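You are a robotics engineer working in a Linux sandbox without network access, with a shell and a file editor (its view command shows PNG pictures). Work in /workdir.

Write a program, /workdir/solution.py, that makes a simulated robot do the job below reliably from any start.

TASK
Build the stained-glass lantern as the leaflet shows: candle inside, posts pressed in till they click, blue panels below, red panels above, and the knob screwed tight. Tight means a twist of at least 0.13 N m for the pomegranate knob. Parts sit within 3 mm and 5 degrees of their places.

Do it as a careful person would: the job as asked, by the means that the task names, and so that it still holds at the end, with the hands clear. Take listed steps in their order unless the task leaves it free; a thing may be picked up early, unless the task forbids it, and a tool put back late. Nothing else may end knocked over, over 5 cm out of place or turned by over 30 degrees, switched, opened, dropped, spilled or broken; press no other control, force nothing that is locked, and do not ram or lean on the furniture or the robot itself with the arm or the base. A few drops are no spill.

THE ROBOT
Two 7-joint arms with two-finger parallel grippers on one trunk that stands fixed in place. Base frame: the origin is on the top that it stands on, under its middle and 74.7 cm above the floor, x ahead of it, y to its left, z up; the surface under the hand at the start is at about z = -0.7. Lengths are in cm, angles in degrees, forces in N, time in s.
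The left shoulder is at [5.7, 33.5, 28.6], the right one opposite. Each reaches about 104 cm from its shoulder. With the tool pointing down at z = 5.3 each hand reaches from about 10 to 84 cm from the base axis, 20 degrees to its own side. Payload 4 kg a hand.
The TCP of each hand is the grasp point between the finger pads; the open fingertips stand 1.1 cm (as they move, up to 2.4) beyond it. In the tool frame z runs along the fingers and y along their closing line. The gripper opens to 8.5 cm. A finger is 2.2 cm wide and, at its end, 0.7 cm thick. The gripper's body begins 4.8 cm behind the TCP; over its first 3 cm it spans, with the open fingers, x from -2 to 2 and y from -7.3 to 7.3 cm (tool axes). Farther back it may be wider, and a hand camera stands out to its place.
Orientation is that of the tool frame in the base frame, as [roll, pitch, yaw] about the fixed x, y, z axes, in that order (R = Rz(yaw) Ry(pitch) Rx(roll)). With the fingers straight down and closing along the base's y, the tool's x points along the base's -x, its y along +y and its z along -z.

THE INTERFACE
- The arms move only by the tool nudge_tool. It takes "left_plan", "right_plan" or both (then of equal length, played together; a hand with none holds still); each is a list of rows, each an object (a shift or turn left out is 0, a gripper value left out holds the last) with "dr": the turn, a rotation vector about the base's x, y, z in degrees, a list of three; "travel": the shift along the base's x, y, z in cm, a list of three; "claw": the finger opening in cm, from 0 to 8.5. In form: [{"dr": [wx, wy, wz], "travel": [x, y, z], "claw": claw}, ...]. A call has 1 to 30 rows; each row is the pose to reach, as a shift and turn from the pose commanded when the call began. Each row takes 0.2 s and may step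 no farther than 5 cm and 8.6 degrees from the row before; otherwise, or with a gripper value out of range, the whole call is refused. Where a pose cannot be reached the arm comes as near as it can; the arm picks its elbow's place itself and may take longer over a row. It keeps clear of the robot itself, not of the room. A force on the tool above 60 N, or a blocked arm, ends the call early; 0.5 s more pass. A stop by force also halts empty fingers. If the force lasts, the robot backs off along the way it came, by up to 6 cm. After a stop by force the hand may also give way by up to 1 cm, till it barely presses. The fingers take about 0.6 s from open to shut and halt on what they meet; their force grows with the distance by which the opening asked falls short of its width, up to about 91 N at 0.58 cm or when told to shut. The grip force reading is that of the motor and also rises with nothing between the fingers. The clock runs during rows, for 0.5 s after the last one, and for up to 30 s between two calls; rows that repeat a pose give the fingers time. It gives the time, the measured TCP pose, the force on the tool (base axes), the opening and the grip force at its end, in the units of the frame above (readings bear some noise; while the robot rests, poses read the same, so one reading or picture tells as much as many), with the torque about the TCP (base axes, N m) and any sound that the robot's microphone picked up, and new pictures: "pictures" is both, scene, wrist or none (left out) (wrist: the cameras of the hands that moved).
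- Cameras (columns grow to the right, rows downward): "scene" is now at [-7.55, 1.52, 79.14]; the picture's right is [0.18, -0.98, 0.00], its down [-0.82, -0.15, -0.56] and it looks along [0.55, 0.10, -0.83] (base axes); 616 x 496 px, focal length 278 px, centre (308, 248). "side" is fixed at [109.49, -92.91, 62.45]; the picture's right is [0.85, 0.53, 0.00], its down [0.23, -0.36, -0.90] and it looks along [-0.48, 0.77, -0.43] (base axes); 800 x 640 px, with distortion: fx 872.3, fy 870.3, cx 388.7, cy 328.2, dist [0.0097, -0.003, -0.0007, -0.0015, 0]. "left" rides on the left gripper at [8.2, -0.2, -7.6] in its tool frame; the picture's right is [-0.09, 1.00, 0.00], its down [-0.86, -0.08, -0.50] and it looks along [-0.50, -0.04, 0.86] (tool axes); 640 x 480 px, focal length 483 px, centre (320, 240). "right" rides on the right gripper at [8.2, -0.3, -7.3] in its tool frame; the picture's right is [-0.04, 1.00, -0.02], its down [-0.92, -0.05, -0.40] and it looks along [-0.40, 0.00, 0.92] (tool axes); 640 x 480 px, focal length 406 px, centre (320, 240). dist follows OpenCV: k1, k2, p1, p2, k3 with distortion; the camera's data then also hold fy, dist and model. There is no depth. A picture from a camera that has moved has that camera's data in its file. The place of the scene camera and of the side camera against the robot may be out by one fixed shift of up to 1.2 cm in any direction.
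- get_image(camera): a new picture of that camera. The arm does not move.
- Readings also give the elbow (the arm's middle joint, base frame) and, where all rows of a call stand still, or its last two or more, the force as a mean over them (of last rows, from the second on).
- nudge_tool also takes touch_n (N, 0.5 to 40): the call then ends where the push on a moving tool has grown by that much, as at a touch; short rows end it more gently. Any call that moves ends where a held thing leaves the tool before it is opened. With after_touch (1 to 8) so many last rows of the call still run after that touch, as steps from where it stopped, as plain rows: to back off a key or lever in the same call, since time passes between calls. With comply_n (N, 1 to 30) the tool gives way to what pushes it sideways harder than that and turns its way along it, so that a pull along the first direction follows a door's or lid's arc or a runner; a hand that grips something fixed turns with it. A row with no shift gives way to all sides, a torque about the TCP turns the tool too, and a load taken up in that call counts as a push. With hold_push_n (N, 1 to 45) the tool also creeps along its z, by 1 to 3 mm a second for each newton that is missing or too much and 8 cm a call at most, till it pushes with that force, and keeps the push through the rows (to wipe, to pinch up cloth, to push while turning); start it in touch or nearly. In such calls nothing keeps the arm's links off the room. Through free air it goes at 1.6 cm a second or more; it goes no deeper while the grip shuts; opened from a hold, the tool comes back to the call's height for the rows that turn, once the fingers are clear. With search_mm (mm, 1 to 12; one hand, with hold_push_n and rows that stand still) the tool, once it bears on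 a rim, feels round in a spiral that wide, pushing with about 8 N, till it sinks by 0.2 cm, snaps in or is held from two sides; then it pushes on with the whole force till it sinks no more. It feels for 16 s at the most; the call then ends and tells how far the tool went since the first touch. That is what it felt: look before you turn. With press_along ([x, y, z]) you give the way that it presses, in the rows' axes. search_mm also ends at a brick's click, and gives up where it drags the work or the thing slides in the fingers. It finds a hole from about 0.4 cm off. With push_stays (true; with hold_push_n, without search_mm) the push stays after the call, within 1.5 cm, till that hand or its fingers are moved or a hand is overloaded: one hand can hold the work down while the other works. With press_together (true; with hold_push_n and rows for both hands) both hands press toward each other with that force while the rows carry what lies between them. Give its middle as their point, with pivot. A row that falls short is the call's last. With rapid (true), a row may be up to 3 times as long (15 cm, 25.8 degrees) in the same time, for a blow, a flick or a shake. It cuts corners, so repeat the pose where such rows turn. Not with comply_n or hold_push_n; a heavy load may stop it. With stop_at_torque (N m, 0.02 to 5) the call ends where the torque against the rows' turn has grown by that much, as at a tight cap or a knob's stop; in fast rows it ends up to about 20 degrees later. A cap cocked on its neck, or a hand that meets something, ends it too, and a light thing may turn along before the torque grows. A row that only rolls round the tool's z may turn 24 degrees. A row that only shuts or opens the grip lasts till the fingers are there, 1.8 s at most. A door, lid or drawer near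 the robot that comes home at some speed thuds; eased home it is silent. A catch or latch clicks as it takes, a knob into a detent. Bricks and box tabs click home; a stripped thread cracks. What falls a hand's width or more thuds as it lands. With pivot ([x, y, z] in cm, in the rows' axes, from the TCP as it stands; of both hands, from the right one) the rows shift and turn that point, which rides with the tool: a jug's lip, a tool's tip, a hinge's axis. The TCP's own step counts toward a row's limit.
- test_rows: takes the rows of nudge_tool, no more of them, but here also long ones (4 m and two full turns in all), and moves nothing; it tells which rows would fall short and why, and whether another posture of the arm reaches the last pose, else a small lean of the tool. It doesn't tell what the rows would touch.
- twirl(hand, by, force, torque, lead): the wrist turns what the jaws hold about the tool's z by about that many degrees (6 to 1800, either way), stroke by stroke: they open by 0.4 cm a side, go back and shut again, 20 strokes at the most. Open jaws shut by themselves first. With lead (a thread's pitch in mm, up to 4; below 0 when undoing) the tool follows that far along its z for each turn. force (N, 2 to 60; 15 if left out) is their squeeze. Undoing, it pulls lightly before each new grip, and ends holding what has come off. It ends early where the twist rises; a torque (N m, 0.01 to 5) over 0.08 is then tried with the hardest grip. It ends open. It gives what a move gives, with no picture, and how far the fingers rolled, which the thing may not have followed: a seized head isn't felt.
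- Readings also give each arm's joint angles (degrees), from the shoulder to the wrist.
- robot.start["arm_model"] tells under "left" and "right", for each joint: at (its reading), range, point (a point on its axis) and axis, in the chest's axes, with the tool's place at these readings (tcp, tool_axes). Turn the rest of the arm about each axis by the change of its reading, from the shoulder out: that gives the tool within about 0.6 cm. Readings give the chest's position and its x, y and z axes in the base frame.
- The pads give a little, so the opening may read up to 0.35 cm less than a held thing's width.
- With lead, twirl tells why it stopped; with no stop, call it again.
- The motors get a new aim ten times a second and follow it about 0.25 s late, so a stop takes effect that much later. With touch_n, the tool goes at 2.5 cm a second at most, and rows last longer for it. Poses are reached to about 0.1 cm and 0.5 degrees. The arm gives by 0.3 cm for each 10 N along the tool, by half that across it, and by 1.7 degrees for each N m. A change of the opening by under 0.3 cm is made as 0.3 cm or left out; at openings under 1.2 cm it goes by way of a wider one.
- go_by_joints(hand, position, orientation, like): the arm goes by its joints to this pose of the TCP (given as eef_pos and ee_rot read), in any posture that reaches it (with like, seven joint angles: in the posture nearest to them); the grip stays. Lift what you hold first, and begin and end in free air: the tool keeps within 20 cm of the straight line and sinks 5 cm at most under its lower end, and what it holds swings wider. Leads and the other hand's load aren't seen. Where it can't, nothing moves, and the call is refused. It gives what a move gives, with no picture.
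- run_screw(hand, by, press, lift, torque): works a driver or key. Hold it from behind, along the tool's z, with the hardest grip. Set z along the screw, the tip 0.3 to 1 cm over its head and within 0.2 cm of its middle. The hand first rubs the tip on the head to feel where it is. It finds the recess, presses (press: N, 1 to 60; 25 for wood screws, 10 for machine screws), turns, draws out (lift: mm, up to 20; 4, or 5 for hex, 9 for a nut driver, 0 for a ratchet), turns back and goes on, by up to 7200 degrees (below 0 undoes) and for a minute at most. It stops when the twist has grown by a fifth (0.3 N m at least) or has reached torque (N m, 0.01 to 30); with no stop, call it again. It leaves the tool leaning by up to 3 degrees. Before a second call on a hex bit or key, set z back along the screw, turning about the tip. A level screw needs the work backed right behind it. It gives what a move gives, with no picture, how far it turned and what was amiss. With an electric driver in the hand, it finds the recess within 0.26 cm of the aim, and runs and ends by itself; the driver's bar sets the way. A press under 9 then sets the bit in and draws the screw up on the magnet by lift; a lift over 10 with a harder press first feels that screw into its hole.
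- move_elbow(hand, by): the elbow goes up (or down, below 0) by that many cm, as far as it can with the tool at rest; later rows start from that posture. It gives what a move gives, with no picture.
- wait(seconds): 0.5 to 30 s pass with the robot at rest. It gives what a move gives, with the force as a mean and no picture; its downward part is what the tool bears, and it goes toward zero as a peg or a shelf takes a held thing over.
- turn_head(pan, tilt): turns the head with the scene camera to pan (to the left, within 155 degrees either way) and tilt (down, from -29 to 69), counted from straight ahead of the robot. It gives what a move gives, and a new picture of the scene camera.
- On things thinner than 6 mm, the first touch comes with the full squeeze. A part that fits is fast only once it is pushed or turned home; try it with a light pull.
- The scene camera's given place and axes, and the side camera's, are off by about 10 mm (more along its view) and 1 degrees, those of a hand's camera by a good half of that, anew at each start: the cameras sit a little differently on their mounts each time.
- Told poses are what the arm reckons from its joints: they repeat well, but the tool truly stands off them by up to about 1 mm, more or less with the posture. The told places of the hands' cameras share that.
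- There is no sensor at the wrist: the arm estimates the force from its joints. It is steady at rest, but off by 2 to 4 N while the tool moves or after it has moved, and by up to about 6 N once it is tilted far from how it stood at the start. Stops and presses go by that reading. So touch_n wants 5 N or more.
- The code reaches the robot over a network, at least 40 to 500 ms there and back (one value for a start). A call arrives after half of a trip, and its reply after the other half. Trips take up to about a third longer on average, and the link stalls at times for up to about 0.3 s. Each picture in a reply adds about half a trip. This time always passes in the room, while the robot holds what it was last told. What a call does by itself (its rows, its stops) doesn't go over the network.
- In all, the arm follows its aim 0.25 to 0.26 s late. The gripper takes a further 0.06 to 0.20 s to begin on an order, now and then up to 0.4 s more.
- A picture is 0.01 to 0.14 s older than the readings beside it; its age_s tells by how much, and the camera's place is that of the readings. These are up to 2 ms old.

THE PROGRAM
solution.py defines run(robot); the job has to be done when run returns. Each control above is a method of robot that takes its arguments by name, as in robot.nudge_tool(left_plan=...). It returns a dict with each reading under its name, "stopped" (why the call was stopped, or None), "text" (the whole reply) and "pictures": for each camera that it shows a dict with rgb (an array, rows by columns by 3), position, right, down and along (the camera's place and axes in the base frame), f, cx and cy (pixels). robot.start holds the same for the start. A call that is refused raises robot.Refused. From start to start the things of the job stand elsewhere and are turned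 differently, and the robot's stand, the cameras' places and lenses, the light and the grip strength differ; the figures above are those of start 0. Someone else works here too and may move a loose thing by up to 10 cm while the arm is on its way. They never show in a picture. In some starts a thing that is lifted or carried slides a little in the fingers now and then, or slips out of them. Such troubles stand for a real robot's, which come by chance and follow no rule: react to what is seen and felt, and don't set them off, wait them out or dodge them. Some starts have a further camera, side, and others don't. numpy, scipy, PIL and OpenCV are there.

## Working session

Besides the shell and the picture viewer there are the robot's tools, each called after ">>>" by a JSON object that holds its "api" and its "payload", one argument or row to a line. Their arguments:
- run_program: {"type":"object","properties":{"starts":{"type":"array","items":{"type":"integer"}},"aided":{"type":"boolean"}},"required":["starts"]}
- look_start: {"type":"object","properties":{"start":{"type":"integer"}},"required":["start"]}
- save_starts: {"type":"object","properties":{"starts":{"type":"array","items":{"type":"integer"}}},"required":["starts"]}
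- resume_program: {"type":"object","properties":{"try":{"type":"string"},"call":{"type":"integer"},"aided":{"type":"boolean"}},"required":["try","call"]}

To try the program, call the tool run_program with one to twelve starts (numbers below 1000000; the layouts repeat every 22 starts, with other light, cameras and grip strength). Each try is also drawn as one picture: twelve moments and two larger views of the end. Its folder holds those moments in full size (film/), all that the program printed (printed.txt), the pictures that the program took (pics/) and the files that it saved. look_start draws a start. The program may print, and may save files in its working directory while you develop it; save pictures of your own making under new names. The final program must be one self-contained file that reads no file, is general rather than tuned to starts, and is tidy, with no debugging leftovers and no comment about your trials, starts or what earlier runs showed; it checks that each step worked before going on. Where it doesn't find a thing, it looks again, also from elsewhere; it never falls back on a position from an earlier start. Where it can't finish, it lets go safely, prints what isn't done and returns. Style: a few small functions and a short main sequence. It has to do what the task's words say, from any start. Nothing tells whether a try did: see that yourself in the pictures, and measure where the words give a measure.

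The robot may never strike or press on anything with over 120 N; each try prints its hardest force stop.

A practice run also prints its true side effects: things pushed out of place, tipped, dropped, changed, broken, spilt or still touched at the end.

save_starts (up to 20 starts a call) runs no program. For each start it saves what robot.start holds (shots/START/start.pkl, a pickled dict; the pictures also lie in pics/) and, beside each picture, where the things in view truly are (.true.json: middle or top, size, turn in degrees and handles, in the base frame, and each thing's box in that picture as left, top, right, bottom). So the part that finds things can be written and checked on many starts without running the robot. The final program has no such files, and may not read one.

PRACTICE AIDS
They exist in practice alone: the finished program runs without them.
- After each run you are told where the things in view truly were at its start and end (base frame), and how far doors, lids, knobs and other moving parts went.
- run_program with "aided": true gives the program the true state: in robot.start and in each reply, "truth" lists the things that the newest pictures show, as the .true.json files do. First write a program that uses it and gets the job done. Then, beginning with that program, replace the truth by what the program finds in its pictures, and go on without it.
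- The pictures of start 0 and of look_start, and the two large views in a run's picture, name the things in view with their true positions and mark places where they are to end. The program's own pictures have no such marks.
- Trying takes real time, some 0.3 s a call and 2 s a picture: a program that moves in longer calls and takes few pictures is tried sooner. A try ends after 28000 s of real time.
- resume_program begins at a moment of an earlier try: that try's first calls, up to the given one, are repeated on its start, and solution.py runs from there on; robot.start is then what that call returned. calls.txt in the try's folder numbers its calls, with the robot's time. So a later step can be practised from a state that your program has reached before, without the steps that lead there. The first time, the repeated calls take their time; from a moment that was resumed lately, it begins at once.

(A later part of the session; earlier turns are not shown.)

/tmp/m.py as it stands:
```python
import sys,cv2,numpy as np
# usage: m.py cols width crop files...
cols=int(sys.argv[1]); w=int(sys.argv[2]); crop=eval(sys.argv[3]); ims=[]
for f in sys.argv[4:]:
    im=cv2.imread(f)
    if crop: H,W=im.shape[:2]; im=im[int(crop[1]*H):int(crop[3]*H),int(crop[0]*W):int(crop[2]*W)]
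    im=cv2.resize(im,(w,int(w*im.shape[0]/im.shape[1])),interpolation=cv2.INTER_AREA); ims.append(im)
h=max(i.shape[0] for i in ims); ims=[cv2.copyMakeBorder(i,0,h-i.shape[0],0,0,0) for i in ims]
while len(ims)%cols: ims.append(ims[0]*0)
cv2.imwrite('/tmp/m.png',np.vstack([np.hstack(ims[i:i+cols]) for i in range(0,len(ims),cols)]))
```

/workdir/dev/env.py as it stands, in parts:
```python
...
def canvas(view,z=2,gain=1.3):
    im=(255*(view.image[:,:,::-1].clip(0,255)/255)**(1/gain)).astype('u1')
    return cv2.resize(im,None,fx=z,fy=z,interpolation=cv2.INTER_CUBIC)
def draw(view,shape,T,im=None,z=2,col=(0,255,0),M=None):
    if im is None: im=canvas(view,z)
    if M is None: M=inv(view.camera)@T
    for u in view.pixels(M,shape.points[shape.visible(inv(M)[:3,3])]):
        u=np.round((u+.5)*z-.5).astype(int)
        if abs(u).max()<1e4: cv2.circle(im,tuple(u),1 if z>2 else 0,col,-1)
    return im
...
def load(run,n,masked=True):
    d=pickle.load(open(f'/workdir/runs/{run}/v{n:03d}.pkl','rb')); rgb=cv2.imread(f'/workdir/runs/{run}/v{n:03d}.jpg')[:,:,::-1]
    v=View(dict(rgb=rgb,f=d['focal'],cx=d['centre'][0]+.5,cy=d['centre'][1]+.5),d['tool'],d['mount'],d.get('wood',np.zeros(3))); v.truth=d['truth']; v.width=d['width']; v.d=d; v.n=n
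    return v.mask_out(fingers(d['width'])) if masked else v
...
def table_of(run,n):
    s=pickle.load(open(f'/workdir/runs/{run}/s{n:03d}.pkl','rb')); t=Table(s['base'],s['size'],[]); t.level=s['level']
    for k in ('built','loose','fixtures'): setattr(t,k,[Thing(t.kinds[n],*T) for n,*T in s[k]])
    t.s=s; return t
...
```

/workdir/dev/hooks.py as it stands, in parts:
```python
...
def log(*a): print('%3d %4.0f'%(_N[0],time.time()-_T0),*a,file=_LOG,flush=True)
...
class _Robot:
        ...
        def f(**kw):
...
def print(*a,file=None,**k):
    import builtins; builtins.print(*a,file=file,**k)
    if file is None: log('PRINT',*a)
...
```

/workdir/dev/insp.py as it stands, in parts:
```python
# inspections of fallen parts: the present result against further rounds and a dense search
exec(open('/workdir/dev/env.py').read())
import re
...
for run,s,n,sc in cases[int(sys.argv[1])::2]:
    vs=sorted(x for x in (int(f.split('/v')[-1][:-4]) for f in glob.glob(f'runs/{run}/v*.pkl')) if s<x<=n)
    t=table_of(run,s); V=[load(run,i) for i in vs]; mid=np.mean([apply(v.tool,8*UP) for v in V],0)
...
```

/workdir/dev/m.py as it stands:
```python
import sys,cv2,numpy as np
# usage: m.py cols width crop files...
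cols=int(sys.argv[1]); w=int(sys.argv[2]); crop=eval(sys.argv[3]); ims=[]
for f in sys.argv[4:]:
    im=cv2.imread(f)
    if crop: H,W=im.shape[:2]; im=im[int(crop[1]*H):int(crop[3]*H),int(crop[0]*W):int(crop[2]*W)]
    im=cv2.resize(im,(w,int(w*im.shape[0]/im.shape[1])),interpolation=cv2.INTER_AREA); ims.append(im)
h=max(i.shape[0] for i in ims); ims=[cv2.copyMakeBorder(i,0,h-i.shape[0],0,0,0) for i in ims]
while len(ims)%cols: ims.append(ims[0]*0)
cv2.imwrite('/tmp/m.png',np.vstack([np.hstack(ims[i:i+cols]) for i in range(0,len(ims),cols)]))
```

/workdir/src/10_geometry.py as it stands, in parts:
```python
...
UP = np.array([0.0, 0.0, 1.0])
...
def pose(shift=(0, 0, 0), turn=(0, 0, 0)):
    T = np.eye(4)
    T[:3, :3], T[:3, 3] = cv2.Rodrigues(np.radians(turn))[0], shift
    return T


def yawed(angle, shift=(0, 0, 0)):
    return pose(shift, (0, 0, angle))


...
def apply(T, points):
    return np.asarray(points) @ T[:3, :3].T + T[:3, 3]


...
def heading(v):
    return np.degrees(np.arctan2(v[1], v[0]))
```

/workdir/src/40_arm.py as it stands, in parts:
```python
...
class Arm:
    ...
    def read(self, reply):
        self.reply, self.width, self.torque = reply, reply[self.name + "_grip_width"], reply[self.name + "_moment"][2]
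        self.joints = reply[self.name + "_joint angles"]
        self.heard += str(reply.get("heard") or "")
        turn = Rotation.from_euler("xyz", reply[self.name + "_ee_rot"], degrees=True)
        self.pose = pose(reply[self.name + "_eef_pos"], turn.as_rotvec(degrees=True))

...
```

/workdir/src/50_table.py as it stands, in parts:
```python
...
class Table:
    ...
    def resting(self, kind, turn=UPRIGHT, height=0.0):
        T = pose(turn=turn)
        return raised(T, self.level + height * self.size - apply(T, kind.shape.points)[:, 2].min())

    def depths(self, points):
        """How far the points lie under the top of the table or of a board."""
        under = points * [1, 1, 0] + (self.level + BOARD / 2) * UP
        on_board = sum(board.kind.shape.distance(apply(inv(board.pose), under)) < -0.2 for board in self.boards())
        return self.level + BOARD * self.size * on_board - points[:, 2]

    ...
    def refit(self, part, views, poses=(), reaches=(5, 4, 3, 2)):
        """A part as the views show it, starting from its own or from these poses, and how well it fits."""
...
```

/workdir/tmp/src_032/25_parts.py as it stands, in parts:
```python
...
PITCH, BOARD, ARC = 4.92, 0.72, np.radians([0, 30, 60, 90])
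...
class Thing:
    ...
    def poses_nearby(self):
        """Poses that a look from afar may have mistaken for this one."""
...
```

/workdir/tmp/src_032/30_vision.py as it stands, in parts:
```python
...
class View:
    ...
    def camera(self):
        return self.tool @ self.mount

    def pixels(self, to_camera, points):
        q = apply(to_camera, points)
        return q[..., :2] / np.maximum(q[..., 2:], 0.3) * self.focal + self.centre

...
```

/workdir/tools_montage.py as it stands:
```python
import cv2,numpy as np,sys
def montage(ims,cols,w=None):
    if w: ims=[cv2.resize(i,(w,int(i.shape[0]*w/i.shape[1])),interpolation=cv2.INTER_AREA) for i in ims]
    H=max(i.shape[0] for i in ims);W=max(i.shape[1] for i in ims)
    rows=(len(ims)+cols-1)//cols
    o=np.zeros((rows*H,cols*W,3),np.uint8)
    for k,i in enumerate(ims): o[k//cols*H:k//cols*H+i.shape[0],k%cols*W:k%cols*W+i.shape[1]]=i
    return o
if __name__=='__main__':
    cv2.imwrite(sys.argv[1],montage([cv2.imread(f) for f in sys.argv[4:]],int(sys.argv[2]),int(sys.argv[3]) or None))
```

```bash
cd /workdir && awk '$1>=655 && $1<=900' runs/035_start124/log.txt | sed -E 's/review \[[0-9, ]+\]/review/' | grep -v go_by | cut -c1-200; python dev/m.py 4 420 None runs/035_start124/o{669,671,678,680}_examine.jpg runs/035_start120/o{600,602,614,616}_examine.jpg
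```

```text
655 1876   fit check_seat 0.62 d[-0.01  0.01 -0.  ] r[ 0.  0. -0.] [0.62 0.62 0.62]
655 1876   fit check_seat 0.72 d[ 0.02 -0.02  0.01] r[-0.1  0.2 -0. ] 
655 1876 ADVANCE knob [ 27  41 -15  48  10  92  17] [-27  20  -8  66   3  95  30]
659 1884   fit inspect 0.66 d[ 0.01 -0.   -0.  ] r[  0.    0.  -38.6] [0.66 0.65 0.65]
659 1885   plan left knob SEAT grasp [0.00 0.00 2.62] y180.0 t0.0 open 4.6 from [51.09 14.25 -0.09] y139.1 t0.0 to [49.38 -2.72 21.70] y140.2 t0.0
661 1890     l  {'touch_n': 7} [51.07, 14.23, 2.5] F [-1.8, -0.3, 0.9] M 0.02 w 4.61 0.0 
662 1892     l  {} [51.07, 14.22, 2.52] F [-2.2, -0.4, 0.9] M -0.01 w 2.69 34.0 
663 1894     l  {} [51.07, 14.22, 2.52] F [-2.3, -0.5, 0.9] M -0.02 w 2.69 42.4 
671 1915    seen in hand 0.75 knob d[0.46 0.07 0.68] r[ 0. 12. -0.]
672 1919   TROUBLE in examine the knob sits askew in the hand
672 1919   fit examine 0.75 d[-0.28  0.07  0.62] r[ 0. 54. -0.] [0.74 0.74 0.68]
680 1940    seen in hand 0.72 knob d[-0.27 -0.11 -0.16] r[ 0.1  2.9 -0. ]
681 1945   fit examine 0.72 d[-1.01 -0.11 -0.16] r[ 0.  44.9 -0.1] [0.72 0.7  0.68]
681 1945   TROUBLE in carry_out the knob sits askew in the hand
681 1945   TROUBLE in advance the knob sits askew in the hand
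681 1945 PRINT Looking again: the knob sits askew in the hand
682 1954     l  {'touch_n': 6} [44.73, 0.32, 21.21] F [-3.6, -0.2, 1.4] M 0.12 w 2.69 42.5 stopped in row 25: touch
683 1961     l  {} [44.68, 0.33, 21.26] F [-3.3, 0.1, 2.6] M -0.12 w 4.24 0.0 heard: thud
716 2014   lantern True 0.65 5 [49.39 -2.72 -0.80] y-9.8 t0.0
729 2186   review missing {'knob': 1} base [49.39 -2.72 -0.80] y-9.8 t0.0 
760 2260   lantern True 0.63 5 [49.41 -2.70 -0.80] y-9.8 t0.0
772 2425   review missing {} base [49.41 -2.70 -0.80] y-9.8 t0.0 
772 2425 ADVANCE knob [-56  33 -70  64  31 102   7] [ 121   32   67  136   62    3 -127]
774 2460     l  {} [48.03, 50.0, 40.01] F [-3.5, 1.1, -0.3] M -0.18 w 8.51 0.2 
784 2488   fit inspect 0.58 d[-0.22  0.04  0.1 ] r[ 1.1 -1.1 -0.9] [0.58 0.58 0.58]
784 2501   plan right knob RELAY grasp [1.58 0.00 0.35] y0.0 t60.0 open 4.6 from [38.59 2.46 1.29] y161.7 t60.2 to [46.00 16.00 1.01] y180.0 t80.0
787 2520     r  {'touch_n': 7} [37.55, 2.81, 2.52] F [0.0, 0.8, 2.5] M 0.09 w 4.64 0.1 
788 2522     r  {} [37.55, 2.81, 2.53] F [0.0, 0.8, 2.4] M 0.09 w 2.69 34.1 
789 2523     r  {} [37.55, 2.81, 2.52] F [0.0, 0.7, 2.5] M 0.1 w 2.69 41.8 
793 2537     r  {'touch_n': 6} [46.03, 15.99, 2.89] F [-1.0, 0.9, -0.1] M -0.07 w 2.64 41.8 stopped in row 14: touch
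793 2537    left [-0.02 -0.01  0.23] of 2.0
794 2538     r  {} [46.05, 15.98, 2.89] F [-1.0, 1.0, 0.0] M -0.08 w 4.64 0.2 
795 2540 ADVANCE knob [-22  19   0  66   0  95  32] [  88   53   29   93   33   28 -101]
800 2556   fit inspect 0.60 d[-0.1   0.1   1.15] r[ 1.6 -0.6 -0.5] [0.6  0.59 0.59]
800 2558   plan left knob RELAY grasp [1.40 0.00 2.39] y180.0 t50.0 open 4.6 from [47.14 15.90 1.03] y-178.3 t80.8 to [46.00 16.00 -0.09] y120.0 t0.0
802 2564     l  {'touch_n': 7} [49.21, 15.96, 2.76] F [-3.4, 0.1, 1.3] M 0.0 w 4.61 0.1 
803 2566     l  {} [49.21, 15.97, 2.75] F [-3.4, 0.1, 1.4] M 0.01 w 2.69 33.7 
804 2567     l  {} [49.22, 15.97, 2.75] F [-3.4, 0.1, 1.4] M 0.0 w 2.69 42.0 
807 2581     l  {'touch_n': 6} [45.35, 17.14, 2.46] F [-3.1, 0.2, 1.1] M 0.05 w 2.69 42.3 stopped in row 14: touch
807 2581    left [ 0.03 -0.04  0.22] of 2.0
808 2583     l  {} [45.35, 17.14, 2.46] F [-3.0, 0.2, 0.5] M 0.05 w 4.61 0.2 
809 2585 ADVANCE knob [-55  67 -53 139   9 -17  79] [  4  21  43  68 -15  96  45]
817 2602   TROUBLE in inspect the knob is not where it was
817 2602   fit inspect 0.12 d[ 0.36 -0.06 -0.01] r[ 0.  -0.   0.2] [0.12 0.11 0.11]
817 2602   TROUBLE in advance the knob is not where it was
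817 2602 PRINT Looking again: the knob is not where it was
848 2649   lantern True 0.67 5 [49.41 -2.70 -0.80] y-9.7 t0.0
860 2748   review missing {} base [49.41 -2.70 -0.80] y-9.7 t0.0 
860 2748 ADVANCE knob [ 104   24   51  140   69   24 -119] [  4  21  43  68 -15  96  45]
868 2802   fit inspect 0.64 d[-0.18  0.01  0.  ] r[-0.6  3.5 -2.2] [0.63 0.63 0.63]
868 2815   plan left knob RELAY grasp [1.72 0.00 0.68] y0.0 t70.0 open 4.6 from [47.44 15.77 1.75] y-51.4 t66.1 to [46.00 16.00 1.01] y-135.0 t80.0
870 2830     l  {'touch_n': 7} [48.29, 14.66, 3.02] F [-1.5, 2.2, 1.6] M 0.09 w 4.61 0.1 
871 2831     l  {} [48.29, 14.69, 3.03] F [-0.8, 0.7, -1.0] M 0.0 w 2.69 33.5 
872 2833     l  {} [48.29, 14.69, 3.02] F [-0.8, 0.8, -1.0] M -0.01 w 2.69 42.3 
875 2846     l  {'touch_n': 6} [46.34, 16.32, 2.86] F [-4.2, -1.3, 0.4] M -0.06 w 2.69 41.5 stopped in row 15: touch
875 2846    left [0.04 0.02 0.03] of 2.0
876 2848     l  {} [46.35, 16.31, 2.85] F [-3.7, -1.3, -0.4] M -0.06 w 4.64 0.0 
877 2850 ADVANCE knob [ 73  42  38 116  12  28 -98] [  4  21  43  68 -15  96  45]
881 2864   fit inspect 0.53 d[-0.27 -0.16  0.88] r[-1.9  8.7  1.4] [0.53 0.53 0.52]
881 2865   plan left knob RELAY grasp [0.91 0.00 2.65] y180.0 t30.0 open 4.6 from [46.53 16.76 0.88] y-136.9 t71.1 to [46.00 20.00 -0.09] y120.0 t0.0
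883 2873     l  {'touch_n': 7} [48.14, 18.32, 2.62] F [-0.7, 0.7, 0.2] M 0.09 w 4.64 0.2 
884 2875     l  {} [48.15, 18.32, 2.63] F [-0.7, 0.6, 0.4] M 0.09 w 2.64 33.9 
885 2876     l  {} [48.15, 18.32, 2.64] F [-0.6, 0.6, 0.4] M 0.09 w 2.64 42.3 
888 2893     l  {'touch_n': 6} [45.52, 20.83, 2.74] F [-2.3, 1.0, 2.8] M -0.08 w 2.64 41.8 stopped in row 13: touch
888 2893    left [-0.01  0.02  0.13] of 2.0
889 2895     l  {} [45.53, 20.83, 2.73] F [-1.5, -0.2, 2.3] M -0.16 w 4.61 0.1 
890 2897 ADVANCE knob [-38  41 -43 132 -14   2  79] [  4  21  43  68 -15  96  45]
894 2907   TROUBLE in inspect the knob is not where it was
894 2907   fit inspect 0.10 d[ 0.55  0.13 -0.  ] r[ 0.  -0.   0.4] [0.09 0.09 0.09]
894 2907   TROUBLE in advance the knob is not where it was
894 2907 PRINT Looking again: the knob is not where it was
```

View /tmp/m.png

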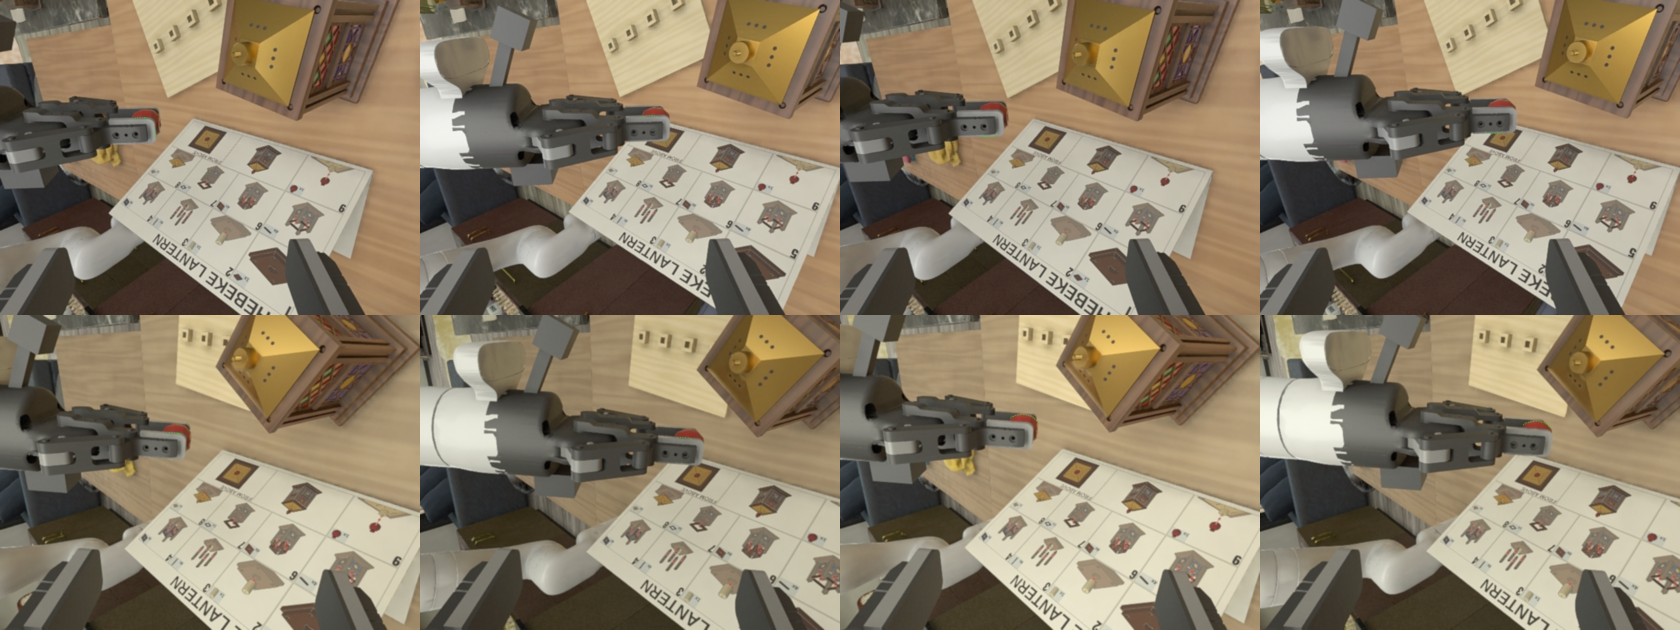

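```bash
cd /workdir && export OMP_NUM_THREADS=1 OPENBLAS_NUM_THREADS=1 && awk '$1>=900' runs/035_start124/log.txt | grep -E "plan|inspect|left \[" | cut -c1-200; cat > /tmp/a.py <<'E'
exec(open('/workdir/dev/env.py').read())
run='035_start124'
ss=sorted(int(f.split('/s')[-1][:-4]) for f in glob.glob(f'runs/{run}/s*.pkl')); ss=[s for s in ss if s>=772]
allv=sorted(int(f.split('/v')[-1][:-4]) for f in glob.glob(f'runs/{run}/v*.pkl'))
tiles=[]
for s in ss:
    t=table_of(run,s); part=t.loose[0]; V=[load(run,i) for i in allv if i>s][:2]
    seen,sc=t.refit(part,V,part.poses_nearby(),(8,6,4,3,2))
    for v in V:
        u=v.pixels(inv(v.camera),part.middle); d=norm(v.camera[:3,3]-part.middle); h=3.6*v.focal/d; z=240/(2*h)
        im=draw(v,seen.kind.shape,seen.pose,z=z) if sc>.36 and v is V[0] else canvas(v,z)
        im=cv2.copyMakeBorder(im,240,240,240,240,0); x,y=((u-h)*z).astype(int)+240; im=im[y:y+240,x:x+240].copy()
        cv2.putText(im,'%d %.2f'%(v.n,sc),(3,14),0,.5,(0,0,0),1); tiles.append(im)
while len(tiles)%6: tiles.append(0*tiles[0])
cv2.imwrite('/tmp/m.png',np.vstack([np.hstack(tiles[i:i+6]) for i in range(0,len(tiles),6)]))
E
python /tmp/a.py
```

```text
941 3092   fit inspect 0.68 d[-0.23  0.03  0.09] r[ 0.7  7.9 -1.4] [0.68 0.68 0.63]
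941 3105   plan left knob RELAY grasp [1.72 0.00 0.68] y0.0 t70.0 open 4.6 from [46.46 19.34 1.76] y-58.2 t65.6 to [46.00 20.00 1.01] y-135.0 t80.0
948 3137    left [-0.01 -0.    0.04] of 2.0
954 3151   fit inspect 0.56 d[-0.03  0.03  0.75] r[ 1.6 -1.1  3.5] [0.56 0.56 0.56]
954 3153   plan left knob RELAY grasp [1.18 0.00 2.55] y180.0 t40.0 open 4.6 from [46.55 20.50 1.03] y-133.3 t81.1 to [46.00 20.00 -0.09] y120.0 t0.0
961 3178    left [0.01 0.05 0.15] of 2.0
971 3201   TROUBLE in inspect the knob is not where it was
971 3201   fit inspect 0.10 d[ 0.31  0.15 -0.  ] r[ 0.  -0.   0.9] [0.1 0.1 0.1]
1018 3382   fit inspect 0.69 d[-0.28 -0.02  0.08] r[0.1 7.7 1.2] [0.69 0.69 0.64]
1018 3395   plan left knob RELAY grasp [1.72 0.00 0.68] y0.0 t70.0 open 4.6 from [46.66 19.16 1.84] y-56.7 t63.8 to [46.00 20.00 1.01] y-135.0 t80.0
1025 3426    left [-0.02 -0.    0.08] of 2.0
1031 3440   TROUBLE in inspect the knob is not where it was
1031 3440   fit inspect 0.18 d[-0.84 -0.14 -0.37] r[ 1.6  2.3 -0.8] [0.18 0.16 0.16]
1079 3618   fit inspect 0.62 d[-0.04  0.04 -0.06] r[ 0.6  0.2 -0.3] [0.62 0.62 0.62]
1079 3630   plan left knob RELAY grasp [1.80 0.00 1.65] y180.0 t80.0 open 4.6 from [48.59 19.47 1.72] y70.2 t67.1 to [46.00 20.00 1.01] y180.0 t80.0
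1086 3659    left [0.07 0.06 0.02] of 2.0
1092 3674   fit inspect 0.55 d[-0.1  -0.36  0.96] r[-4.8  0.1  0.7] [0.55 0.55 0.55]
1092 3676   plan left knob RELAY grasp [1.40 0.00 2.39] y180.0 t50.0 open 4.6 from [46.96 20.36 1.01] y175.0 t79.9 to [46.00 20.00 -0.09] y120.0 t0.0
1099 3700    left [0.03 0.03 0.25] of 2.0
1109 3719   TROUBLE in inspect the knob is not where it was
1109 3719   fit inspect 0.09 d[0.32 0.16 0.  ] r[-0.  -0.  -0.6] [0.09 0.09 0.09]
```

View /tmp/m.png

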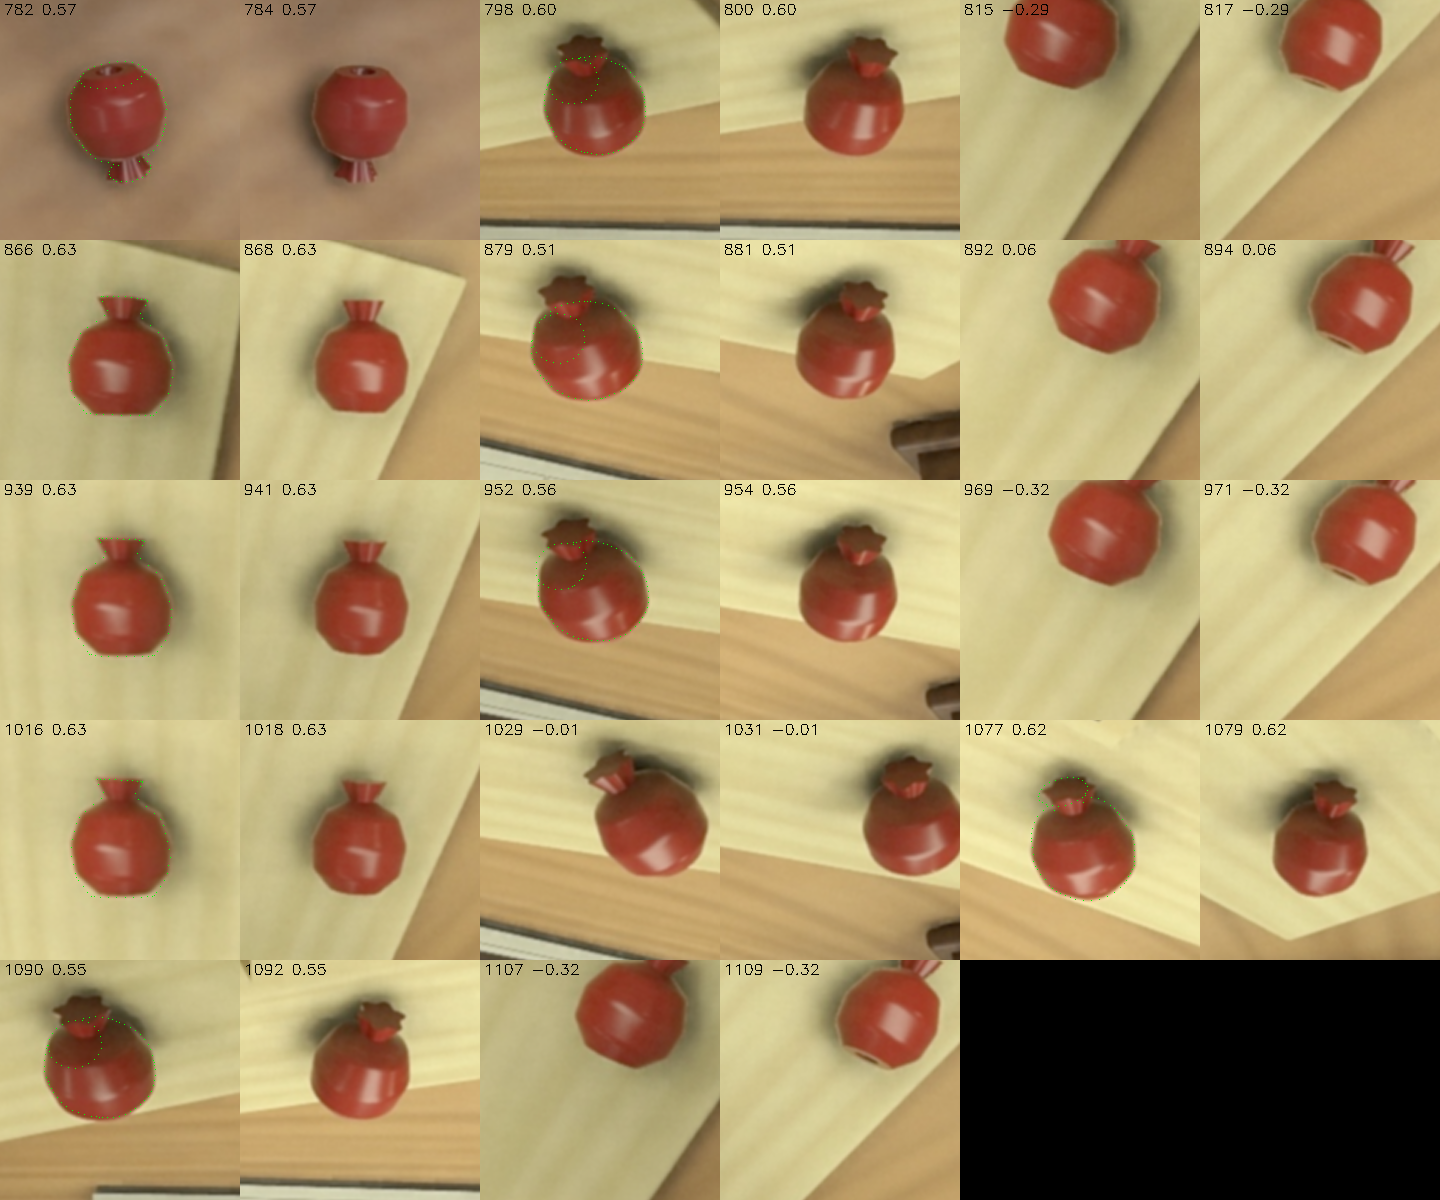

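```bash
cd /workdir && export OMP_NUM_THREADS=1 OPENBLAS_NUM_THREADS=1 && grep -E "plan .* knob" runs/0[123]*/log.txt | grep -vE "t0.0 to .* t0.0" | grep -v 035_ | cut -c1-220; cat > dev/knobs.py <<'E'
exec(open('/workdir/dev/env.py').read())
import re
cases=[]
for f in sorted(glob.glob('runs/0[23]*/log.txt')):
    run=f.split('/')[1]; s=None
    if int(run[:3])<26: continue
    for l in open(f):
        if 'ADVANCE' in l: s=int(l.split()[0]) if 'knob' in l else None
        if 'fit inspect' in l and s: cases.append((run,s,int(l.split()[0])))
for run,s,n in cases[int(sys.argv[1])::2]:
    vs=sorted(x for x in (int(f.split('/v')[-1][:-4]) for f in glob.glob(f'runs/{run}/v*.pkl')) if s<x<=n)
    t=table_of(run,s); V=[load(run,i) for i in vs]; part=t.loose[0]; k=part.kind
    c=1.3*UP*t.size; out=[]; h=BOARD*(t.depths(part.pose[None,:3,3]*[1,1,0]+t.level*UP)[0]>.3)
    for tilt in (0,80,113):
        R=t.resting(k,(tilt,0,0),h); mid=apply(part.pose,c); res=[]
        for rnd in range(2):
            shifts=[(x,y,0) for x in (-1,0,1) for y in (-1,0,1)] if rnd==0 else [(0,0,0)]; res=[]
            for yaw in range(0,360 if tilt else 1,60 if rnd==0 else 15):
                Q=yawed(yaw)@R
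                res.append(t.refit(part,V,[pose((mid-apply(Q,c)+d)*[1,1,0])@Q for d in shifts],(16,12,8,6,4,3,2)))
            b=max(res,key=last); mid=apply(b[0].pose,c)
        second=max([s for p,s in res if p.pose[:3,2]@b[0].pose[:3,2]<.94] or [0])
        out.append('%d: %.2f (%.0f az %.0f; other %.2f)'%(tilt,b[1],np.degrees(np.arccos(b[0].pose[2,2])),heading(b[0].pose[:3,2]),second) if tilt else '0: %.2f'%b[1])
    print(run,n,*out,flush=True)
E
(python dev/knobs.py 0 > /tmp/h0.txt 2>&1 & python dev/knobs.py 1 > /tmp/h1.txt 2>&1; wait); sort -k1,1 -k2,2n /tmp/h0.txt /tmp/h1.txt
```

```text
runs/020_start30/log.txt:827 2904   plan right knob RELAY grasp [1.82 0.00 1.37] y180.0 t90.0 open 4.7 from [30.28 -18.21 1.40] y-33.9 t62.2 to [38.00 -16.00 1.42] y-75.0 t90.0
runs/020_start30/log.txt:842 2949   plan right knob RELAY grasp [-1.58 0.00 2.21] y180.0 t60.0 open 4.7 from [37.95 -16.01 1.55] y-29.4 t83.6 to [38.00 -16.00 1.42] y78.4 t90.0
runs/020_start30/log.txt:854 2979   plan right knob RELAY grasp [-1.58 0.00 2.21] y180.0 t60.0 open 4.7 from [38.00 -16.02 1.54] y-26.9 t83.9 to [38.00 -16.00 1.42] y78.4 t90.0
runs/020_start30/log.txt:866 3008   plan right knob RELAY grasp [-1.58 0.00 2.21] y180.0 t60.0 open 4.7 from [37.95 -15.94 1.54] y-30.6 t83.9 to [38.00 -16.00 1.42] y78.4 t90.0
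runs/020_start30/log.txt:878 3037   plan right knob RELAY grasp [-1.58 0.00 2.21] y180.0 t60.0 open 4.7 from [37.99 -15.86 1.56] y-27.1 t83.2 to [38.00 -16.00 1.42] y78.4 t90.0
runs/020_start30/log.txt:890 3067   plan right knob RELAY grasp [-1.58 0.00 2.21] y180.0 t60.0 open 4.7 from [37.99 -16.01 1.56] y-29.4 t82.8 to [38.00 -16.00 1.42] y78.4 t90.0
runs/020_start30/log.txt:902 3098   plan right knob RELAY grasp [-1.58 0.00 2.21] y180.0 t60.0 open 4.7 from [38.01 -15.92 1.56] y-29.2 t83.0 to [38.00 -16.00 1.42] y78.4 t90.0
runs/020_start30/log.txt:914 3129   plan right knob RELAY grasp [-1.58 0.00 2.21] y180.0 t60.0 open 4.7 from [37.97 -16.07 1.54] y-16.6 t84.2 to [38.00 -16.00 1.42] y78.4 t90.0
runs/020_start30/log.txt:926 3159   plan right knob RELAY grasp [-1.58 0.00 2.21] y180.0 t60.0 open 4.7 from [38.03 -15.93 1.54] y-19.8 t84.1 to [38.00 -16.00 1.42] y78.4 t90.0
runs/020_start30/log.txt:938 3189   plan right knob RELAY grasp [-1.58 0.00 2.21] y180.0 t60.0 open 4.7 from [38.02 -15.94 1.57] y-29.4 t82.8 to [38.00 -16.00 1.42] y78.4 t90.0
runs/020_start30/log.txt:950 3219   plan right knob RELAY grasp [-1.58 0.00 2.21] y180.0 t60.0 open 4.7 from [38.03 -15.95 1.56] y-26.0 t83.1 to [38.00 -16.00 1.42] y78.4 t90.0
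runs/020_start30/log.txt:962 3248   plan right knob RELAY grasp [-1.58 0.00 2.21] y180.0 t60.0 open 4.7 from [38.03 -15.90 1.56] y-33.7 t83.3 to [38.00 -16.00 1.42] y78.4 t90.0
runs/020_start30/log.txt:974 3277   plan right knob RELAY grasp [-1.58 0.00 2.21] y180.0 t60.0 open 4.7 from [38.05 -16.02 1.57] y-33.2 t82.4 to [38.00 -16.00 1.42] y78.4 t90.0
runs/020_start30/log.txt:986 3307   plan right knob RELAY grasp [-1.58 0.00 2.21] y180.0 t60.0 open 4.7 from [38.07 -16.01 1.57] y-19.0 t82.5 to [38.00 -16.00 1.42] y78.4 t90.0
runs/020_start30/log.txt:998 3336   plan right knob RELAY grasp [-1.58 0.00 2.21] y180.0 t60.0 open 4.7 from [38.13 -15.94 1.55] y-24.4 t83.5 to [38.00 -16.00 1.42] y78.4 t90.0
runs/020_start30/log.txt:1010 3365   plan right knob RELAY grasp [-1.58 0.00 2.21] y180.0 t60.0 open 4.7 from [37.97 -15.94 1.54] y-28.9 t84.0 to [38.00 -16.00 1.42] y78.4 t90.0
runs/020_start30/log.txt:1022 3394   plan right knob RELAY grasp [-1.58 0.00 2.21] y180.0 t60.0 open 4.7 from [38.06 -15.91 1.58] y-28.2 t82.0 to [38.00 -16.00 1.42] y78.4 t90.0
runs/020_start30/log.txt:1034 3424   plan right knob RELAY grasp [-1.58 0.00 2.21] y180.0 t60.0 open 4.7 from [37.97 -15.97 1.55] y-22.1 t83.5 to [38.00 -16.00 1.42] y78.4 t90.0
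runs/020_start30/log.txt:1046 3453   plan right knob RELAY grasp [-1.58 0.00 2.21] y180.0 t60.0 open 4.7 from [38.12 -16.02 1.56] y-24.0 t83.1 to [38.00 -16.00 1.42] y78.4 t90.0
runs/020_start30/log.txt:1058 3483   plan right knob RELAY grasp [-1.58 0.00 2.21] y180.0 t60.0 open 4.7 from [38.06 -15.86 1.57] y-19.1 t82.8 to [38.00 -16.00 1.42] y78.4 t90.0
runs/020_start30/log.txt:1070 3514   plan right knob RELAY grasp [-1.58 0.00 2.21] y180.0 t60.0 open 4.7 from [38.22 -15.88 1.56] y-21.8 t83.0 to [38.00 -16.00 1.42] y78.4 t90.0
runs/020_start30/log.txt:1082 3544   plan right knob RELAY grasp [-1.58 0.00 2.21] y180.0 t60.0 open 4.7 from [38.12 -15.98 1.55] y-17.9 t83.5 to [38.00 -16.00 1.42] y78.4 t90.0
runs/020_start30/log.txt:1094 3575   plan right knob RELAY grasp [-1.58 0.00 2.21] y180.0 t60.0 open 4.7 from [38.09 -15.96 1.60] y-26.6 t81.3 to [38.00 -16.00 1.42] y78.4 t90.0
runs/020_start30/log.txt:1106 3605   plan right knob RELAY grasp [-1.58 0.00 2.21] y180.0 t60.0 open 4.7 from [38.03 -15.90 1.60] y-17.6 t81.1 to [38.00 -16.00 1.42] y78.4 t90.0
runs/020_start30/log.txt:1118 3635   plan right knob RELAY grasp [-1.58 0.00 2.21] y180.0 t60.0 open 4.7 from [37.87 -16.58 1.56] y-26.6 t83.2 to [38.00 -16.00 1.42] y78.4 t90.0
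runs/020_start30/log.txt:1130 3666   plan right knob RELAY grasp [-1.58 0.00 2.21] y180.0 t60.0 open 4.7 from [37.99 -15.99 1.55] y-24.5 t83.5 to [38.00 -16.00 1.42] y78.4 t90.0
runs/020_start30/log.txt:1142 3695   plan right knob RELAY grasp [-1.58 0.00 2.21] y180.0 t60.0 open 4.7 from [38.09 -15.86 1.56] y-32.3 t83.1 to [38.00 -16.00 1.42] y78.4 t90.0
runs/020_start30/log.txt:1154 3724   plan right knob RELAY grasp [-1.58 0.00 2.21] y180.0 t60.0 open 4.7 from [38.00 -15.98 1.56] y-28.1 t83.2 to [38.00 -16.00 1.42] y78.4 t90.0
runs/020_start30/log.txt:1166 3752   plan right knob RELAY grasp [-1.58 0.00 2.21] y180.0 t60.0 open 4.7 from [38.11 -16.00 1.56] y-28.6 t82.9 to [38.00 -16.00 1.42] y78.4 t90.0
runs/020_start30/log.txt:1178 3780   plan right knob RELAY grasp [-1.58 0.00 2.21] y180.0 t60.0 open 4.7 from [38.06 -15.97 1.58] y-28.4 t82.3 to [38.00 -16.00 1.42] y78.4 t90.0
runs/020_start30/log.txt:1190 3807   plan right knob RELAY grasp [-1.58 0.00 2.21] y180.0 t60.0 open 4.7 from [38.02 -15.98 1.57] y-24.7 t82.7 to [38.00 -16.00 1.42] y78.4 t90.0
runs/020_start30/log.txt:1202 3834   plan right knob RELAY grasp [-1.58 0.00 2.21] y180.0 t60.0 open 4.7 from [38.05 -15.92 1.56] y-28.7 t83.3 to [38.00 -16.00 1.42] y78.4 t90.0
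runs/027_start59/log.txt:1467 4300   plan left knob RELAY grasp [-1.58 0.00 2.23] y180.0 t60.0 open 4.8 from [53.75 39.43 1.50] y-32.6 t70.8 to [54.00 40.00 1.07] y63.4 t90.0
runs/027_start59/log.txt:1483 4354   plan left knob RELAY grasp [-1.17 0.00 2.59] y180.0 t40.0 open 4.8 from [54.29 40.08 0.88] y96.8 t81.9 to [54.00 40.00 -0.33] y150.0 t0.0
runs/029_start59/log.txt:936  407   plan left knob RELAY grasp [-0.91 0.00 -0.46] y0.0 t30.0 open 4.8 from [52.12 1.31 1.37] y41.8 t75.8 to [46.00 12.00 2.12] y90.0 t75.8
runs/029_start59/log.txt:948  489   plan left knob RELAY grasp [-1.79 0.00 1.07] y0.0 t80.0 open 4.8 from [45.98 11.84 2.36] y92.7 t66.6 to [46.00 12.00 1.59] y135.0 t80.0
runs/029_start59/log.txt:961  533   plan right knob RELAY grasp [-1.17 0.00 2.59] y180.0 t40.0 open 4.8 from [45.38 12.80 1.60] y142.1 t80.2 to [46.00 12.00 0.43] y150.0 t0.0
runs/029_start59/log.txt:1024  761   plan right knob RELAY grasp [-1.71 0.00 1.98] y180.0 t70.0 open 4.8 from [45.17 12.45 2.27] y-38.1 t70.3 to [46.00 12.00 1.59] y-135.0 t80.0
runs/029_start59/log.txt:1037  822   plan left knob RELAY grasp [-1.71 0.00 1.98] y180.0 t70.0 open 4.8 from [46.48 11.62 1.82] y-132.3 t90.0 to [46.00 12.00 1.59] y90.0 t80.0
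runs/029_start59/log.txt:1104 1014   plan right knob RELAY grasp [-1.17 0.00 2.59] y180.0 t40.0 open 4.8 from [50.42 18.74 1.66] y170.8 t82.8 to [46.00 12.00 0.43] y150.0 t0.0
026_start55 580 0: 0.52 80: 0.38 (69 az 54; other 0.38) 113: 0.48 (130 az -142; other 0.40)
026_start56 548 0: 0.62 80: 0.42 (55 az -69; other 0.33) 113: 0.45 (126 az -149; other 0.42)
026_start57 788 0: 0.63 80: 0.42 (90 az -145; other 0.41) 113: 0.42 (100 az -148; other 0.42)
026_start57 801 0: 0.57 80: 0.40 (56 az -11; other 0.36) 113: 0.47 (130 az -165; other 0.42)
026_start60 626 0: 0.65 80: 0.45 (94 az 147; other 0.45) 113: 0.46 (128 az 173; other 0.40)
026_start60 638 0: 0.58 80: 0.40 (56 az -37; other 0.35) 113: 0.42 (109 az 146; other 0.42)
026_start62 535 0: 0.49 80: 0.40 (53 az 15; other 0.38) 113: 0.44 (125 az -150; other 0.39)
026_start64 539 0: 0.68 80: 0.52 (106 az -176; other 0.48) 113: 0.57 (120 az 173; other 0.47)
026_start64 551 0: 0.68 80: 0.45 (106 az 140; other 0.43) 113: 0.50 (136 az 178; other 0.47)
026_start83 709 0: 0.72 80: 0.49 (95 az -155; other 0.47) 113: 0.48 (105 az 141; other 0.48)
026_start83 722 0: 0.53 80: 0.37 (45 az 79; other 0.34) 113: 0.45 (127 az -137; other 0.39)
027_start59 853 0: 0.59 80: 0.39 (106 az -170; other 0.39) 113: 0.45 (137 az 149; other 0.44)
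027_start59 1267 0: 0.43 80: 0.55 (59 az 35; other 0.49) 113: 0.62 (114 az -139; other 0.57)
027_start59 1279 0: 0.40 80: 0.52 (51 az -17; other 0.48) 113: 0.69 (118 az 149; other 0.55)
027_start59 1371 0: 0.41 80: 0.54 (83 az 146; other 0.50) 113: 0.66 (112 az 159; other 0.56)
027_start59 1423 0: 0.42 80: 0.54 (78 az 161; other 0.52) 113: 0.66 (110 az 158; other 0.56)
027_start59 1467 0: 0.43 80: 0.54 (83 az 140; other 0.50) 113: 0.63 (112 az 160; other 0.56)
027_start59 1483 0: 0.37 80: 0.64 (82 az 133; other 0.49) 113: 0.60 (127 az -40; other 0.52)
027_start59 1495 0: 0.63 80: 0.36 (56 az -42; other 0.35) 113: 0.43 (137 az 180; other 0.42)
029_start59 936 0: 0.27 80: 0.65 (100 az -138; other 0.59) 113: 0.66 (104 az -138; other 0.58)
029_start59 948 0: 0.36 80: 0.50 (90 az -92; other 0.46) 113: 0.56 (119 az -86; other 0.56)
029_start59 961 0: 0.36 80: 0.65 (80 az 142; other 0.65) 113: 0.68 (103 az -44; other 0.65)
029_start59 978 0: 0.35 80: 0.49 (66 az -53; other 0.48) 113: 0.69 (117 az 141; other 0.55)
029_start59 1024 0: 0.45 80: 0.56 (94 az 137; other 0.49) 113: 0.62 (109 az 142; other 0.49)
029_start59 1037 0: 0.41 80: 0.67 (90 az -133; other 0.52) 113: 0.63 (139 az 15; other 0.63)
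029_start59 1104 0: 0.37 80: 0.60 (83 az 171; other 0.45) 113: 0.57 (96 az 169; other 0.57)
029_start59 1120 0: 0.61 80: 0.44 (54 az -6; other 0.39) 113: 0.48 (145 az 57; other 0.47)
030_start110 503 0: 0.56 80: 0.38 (58 az 88; other 0.36) 113: 0.41 (126 az -108; other 0.37)
030_start115 515 0: 0.72 80: 0.47 (95 az -142; other 0.44) 113: 0.48 (128 az -176; other 0.47)
030_start115 528 0: 0.49 80: 0.37 (55 az -38; other 0.35) 113: 0.46 (143 az -143; other 0.38)
035_start111 658 0: 0.58 80: 0.36 (61 az 20; other 0.36) 113: 0.42 (104 az 176; other 0.41)
035_start120 590 0: 0.60 80: 0.38 (100 az -153; other 0.36) 113: 0.42 (134 az 167; other 0.42)
035_start120 669 0: 0.61 80: 0.38 (69 az 52; other 0.37) 113: 0.44 (108 az 128; other 0.42)
035_start124 659 0: 0.63 80: 0.42 (61 az 10; other 0.42) 113: 0.51 (127 az 163; other 0.48)
035_start124 784 0: 0.36 80: 0.53 (87 az 151; other 0.49) 113: 0.64 (144 az -52; other 0.57)
035_start124 800 0: 0.29 80: 0.60 (81 az 2; other 0.59) 113: 0.62 (111 az 1; other 0.59)
035_start124 817 0: 0.13 80: 0.45 (79 az -63; other 0.41) 113: 0.21 (117 az 25; other 0.21)
035_start124 868 0: 0.47 80: 0.49 (74 az -35; other 0.48) 113: 0.64 (113 az -51; other 0.51)
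035_start124 881 0: 0.32 80: 0.54 (90 az -136; other 0.53) 113: 0.58 (110 az 44; other 0.57)
035_start124 894 0: 0.39 80: 0.47 (90 az -61; other 0.45) 113: 0.58 (112 az -58; other 0.50)
035_start124 941 0: 0.41 80: 0.52 (79 az -73; other 0.51) 113: 0.63 (115 az -58; other 0.62)
035_start124 954 0: 0.31 80: 0.57 (96 az -137; other 0.56) 113: 0.59 (110 az 50; other 0.58)
035_start124 971 0: 0.38 80: 0.48 (90 az -61; other 0.45) 113: 0.59 (108 az -56; other 0.52)
035_start124 1018 0: 0.39 80: 0.53 (80 az -72; other 0.51) 113: 0.62 (115 az -56; other 0.61)
035_start124 1031 0: 0.30 80: 0.59 (95 az -130; other 0.57) 113: 0.62 (111 az 72; other 0.56)
035_start124 1079 0: 0.33 80: 0.59 (94 az -116; other 0.58) 113: 0.62 (113 az 70; other 0.57)
035_start124 1092 0: 0.32 80: 0.58 (93 az 178; other 0.55) 113: 0.62 (111 az -2; other 0.57)
035_start124 1109 0: 0.42 80: 0.48 (81 az -66; other 0.43) 113: 0.60 (111 az -58; other 0.50)
035_start131 808 0: 0.62 80: 0.40 (101 az -60; other 0.35) 113: 0.41 (106 az -59; other 0.40)
```

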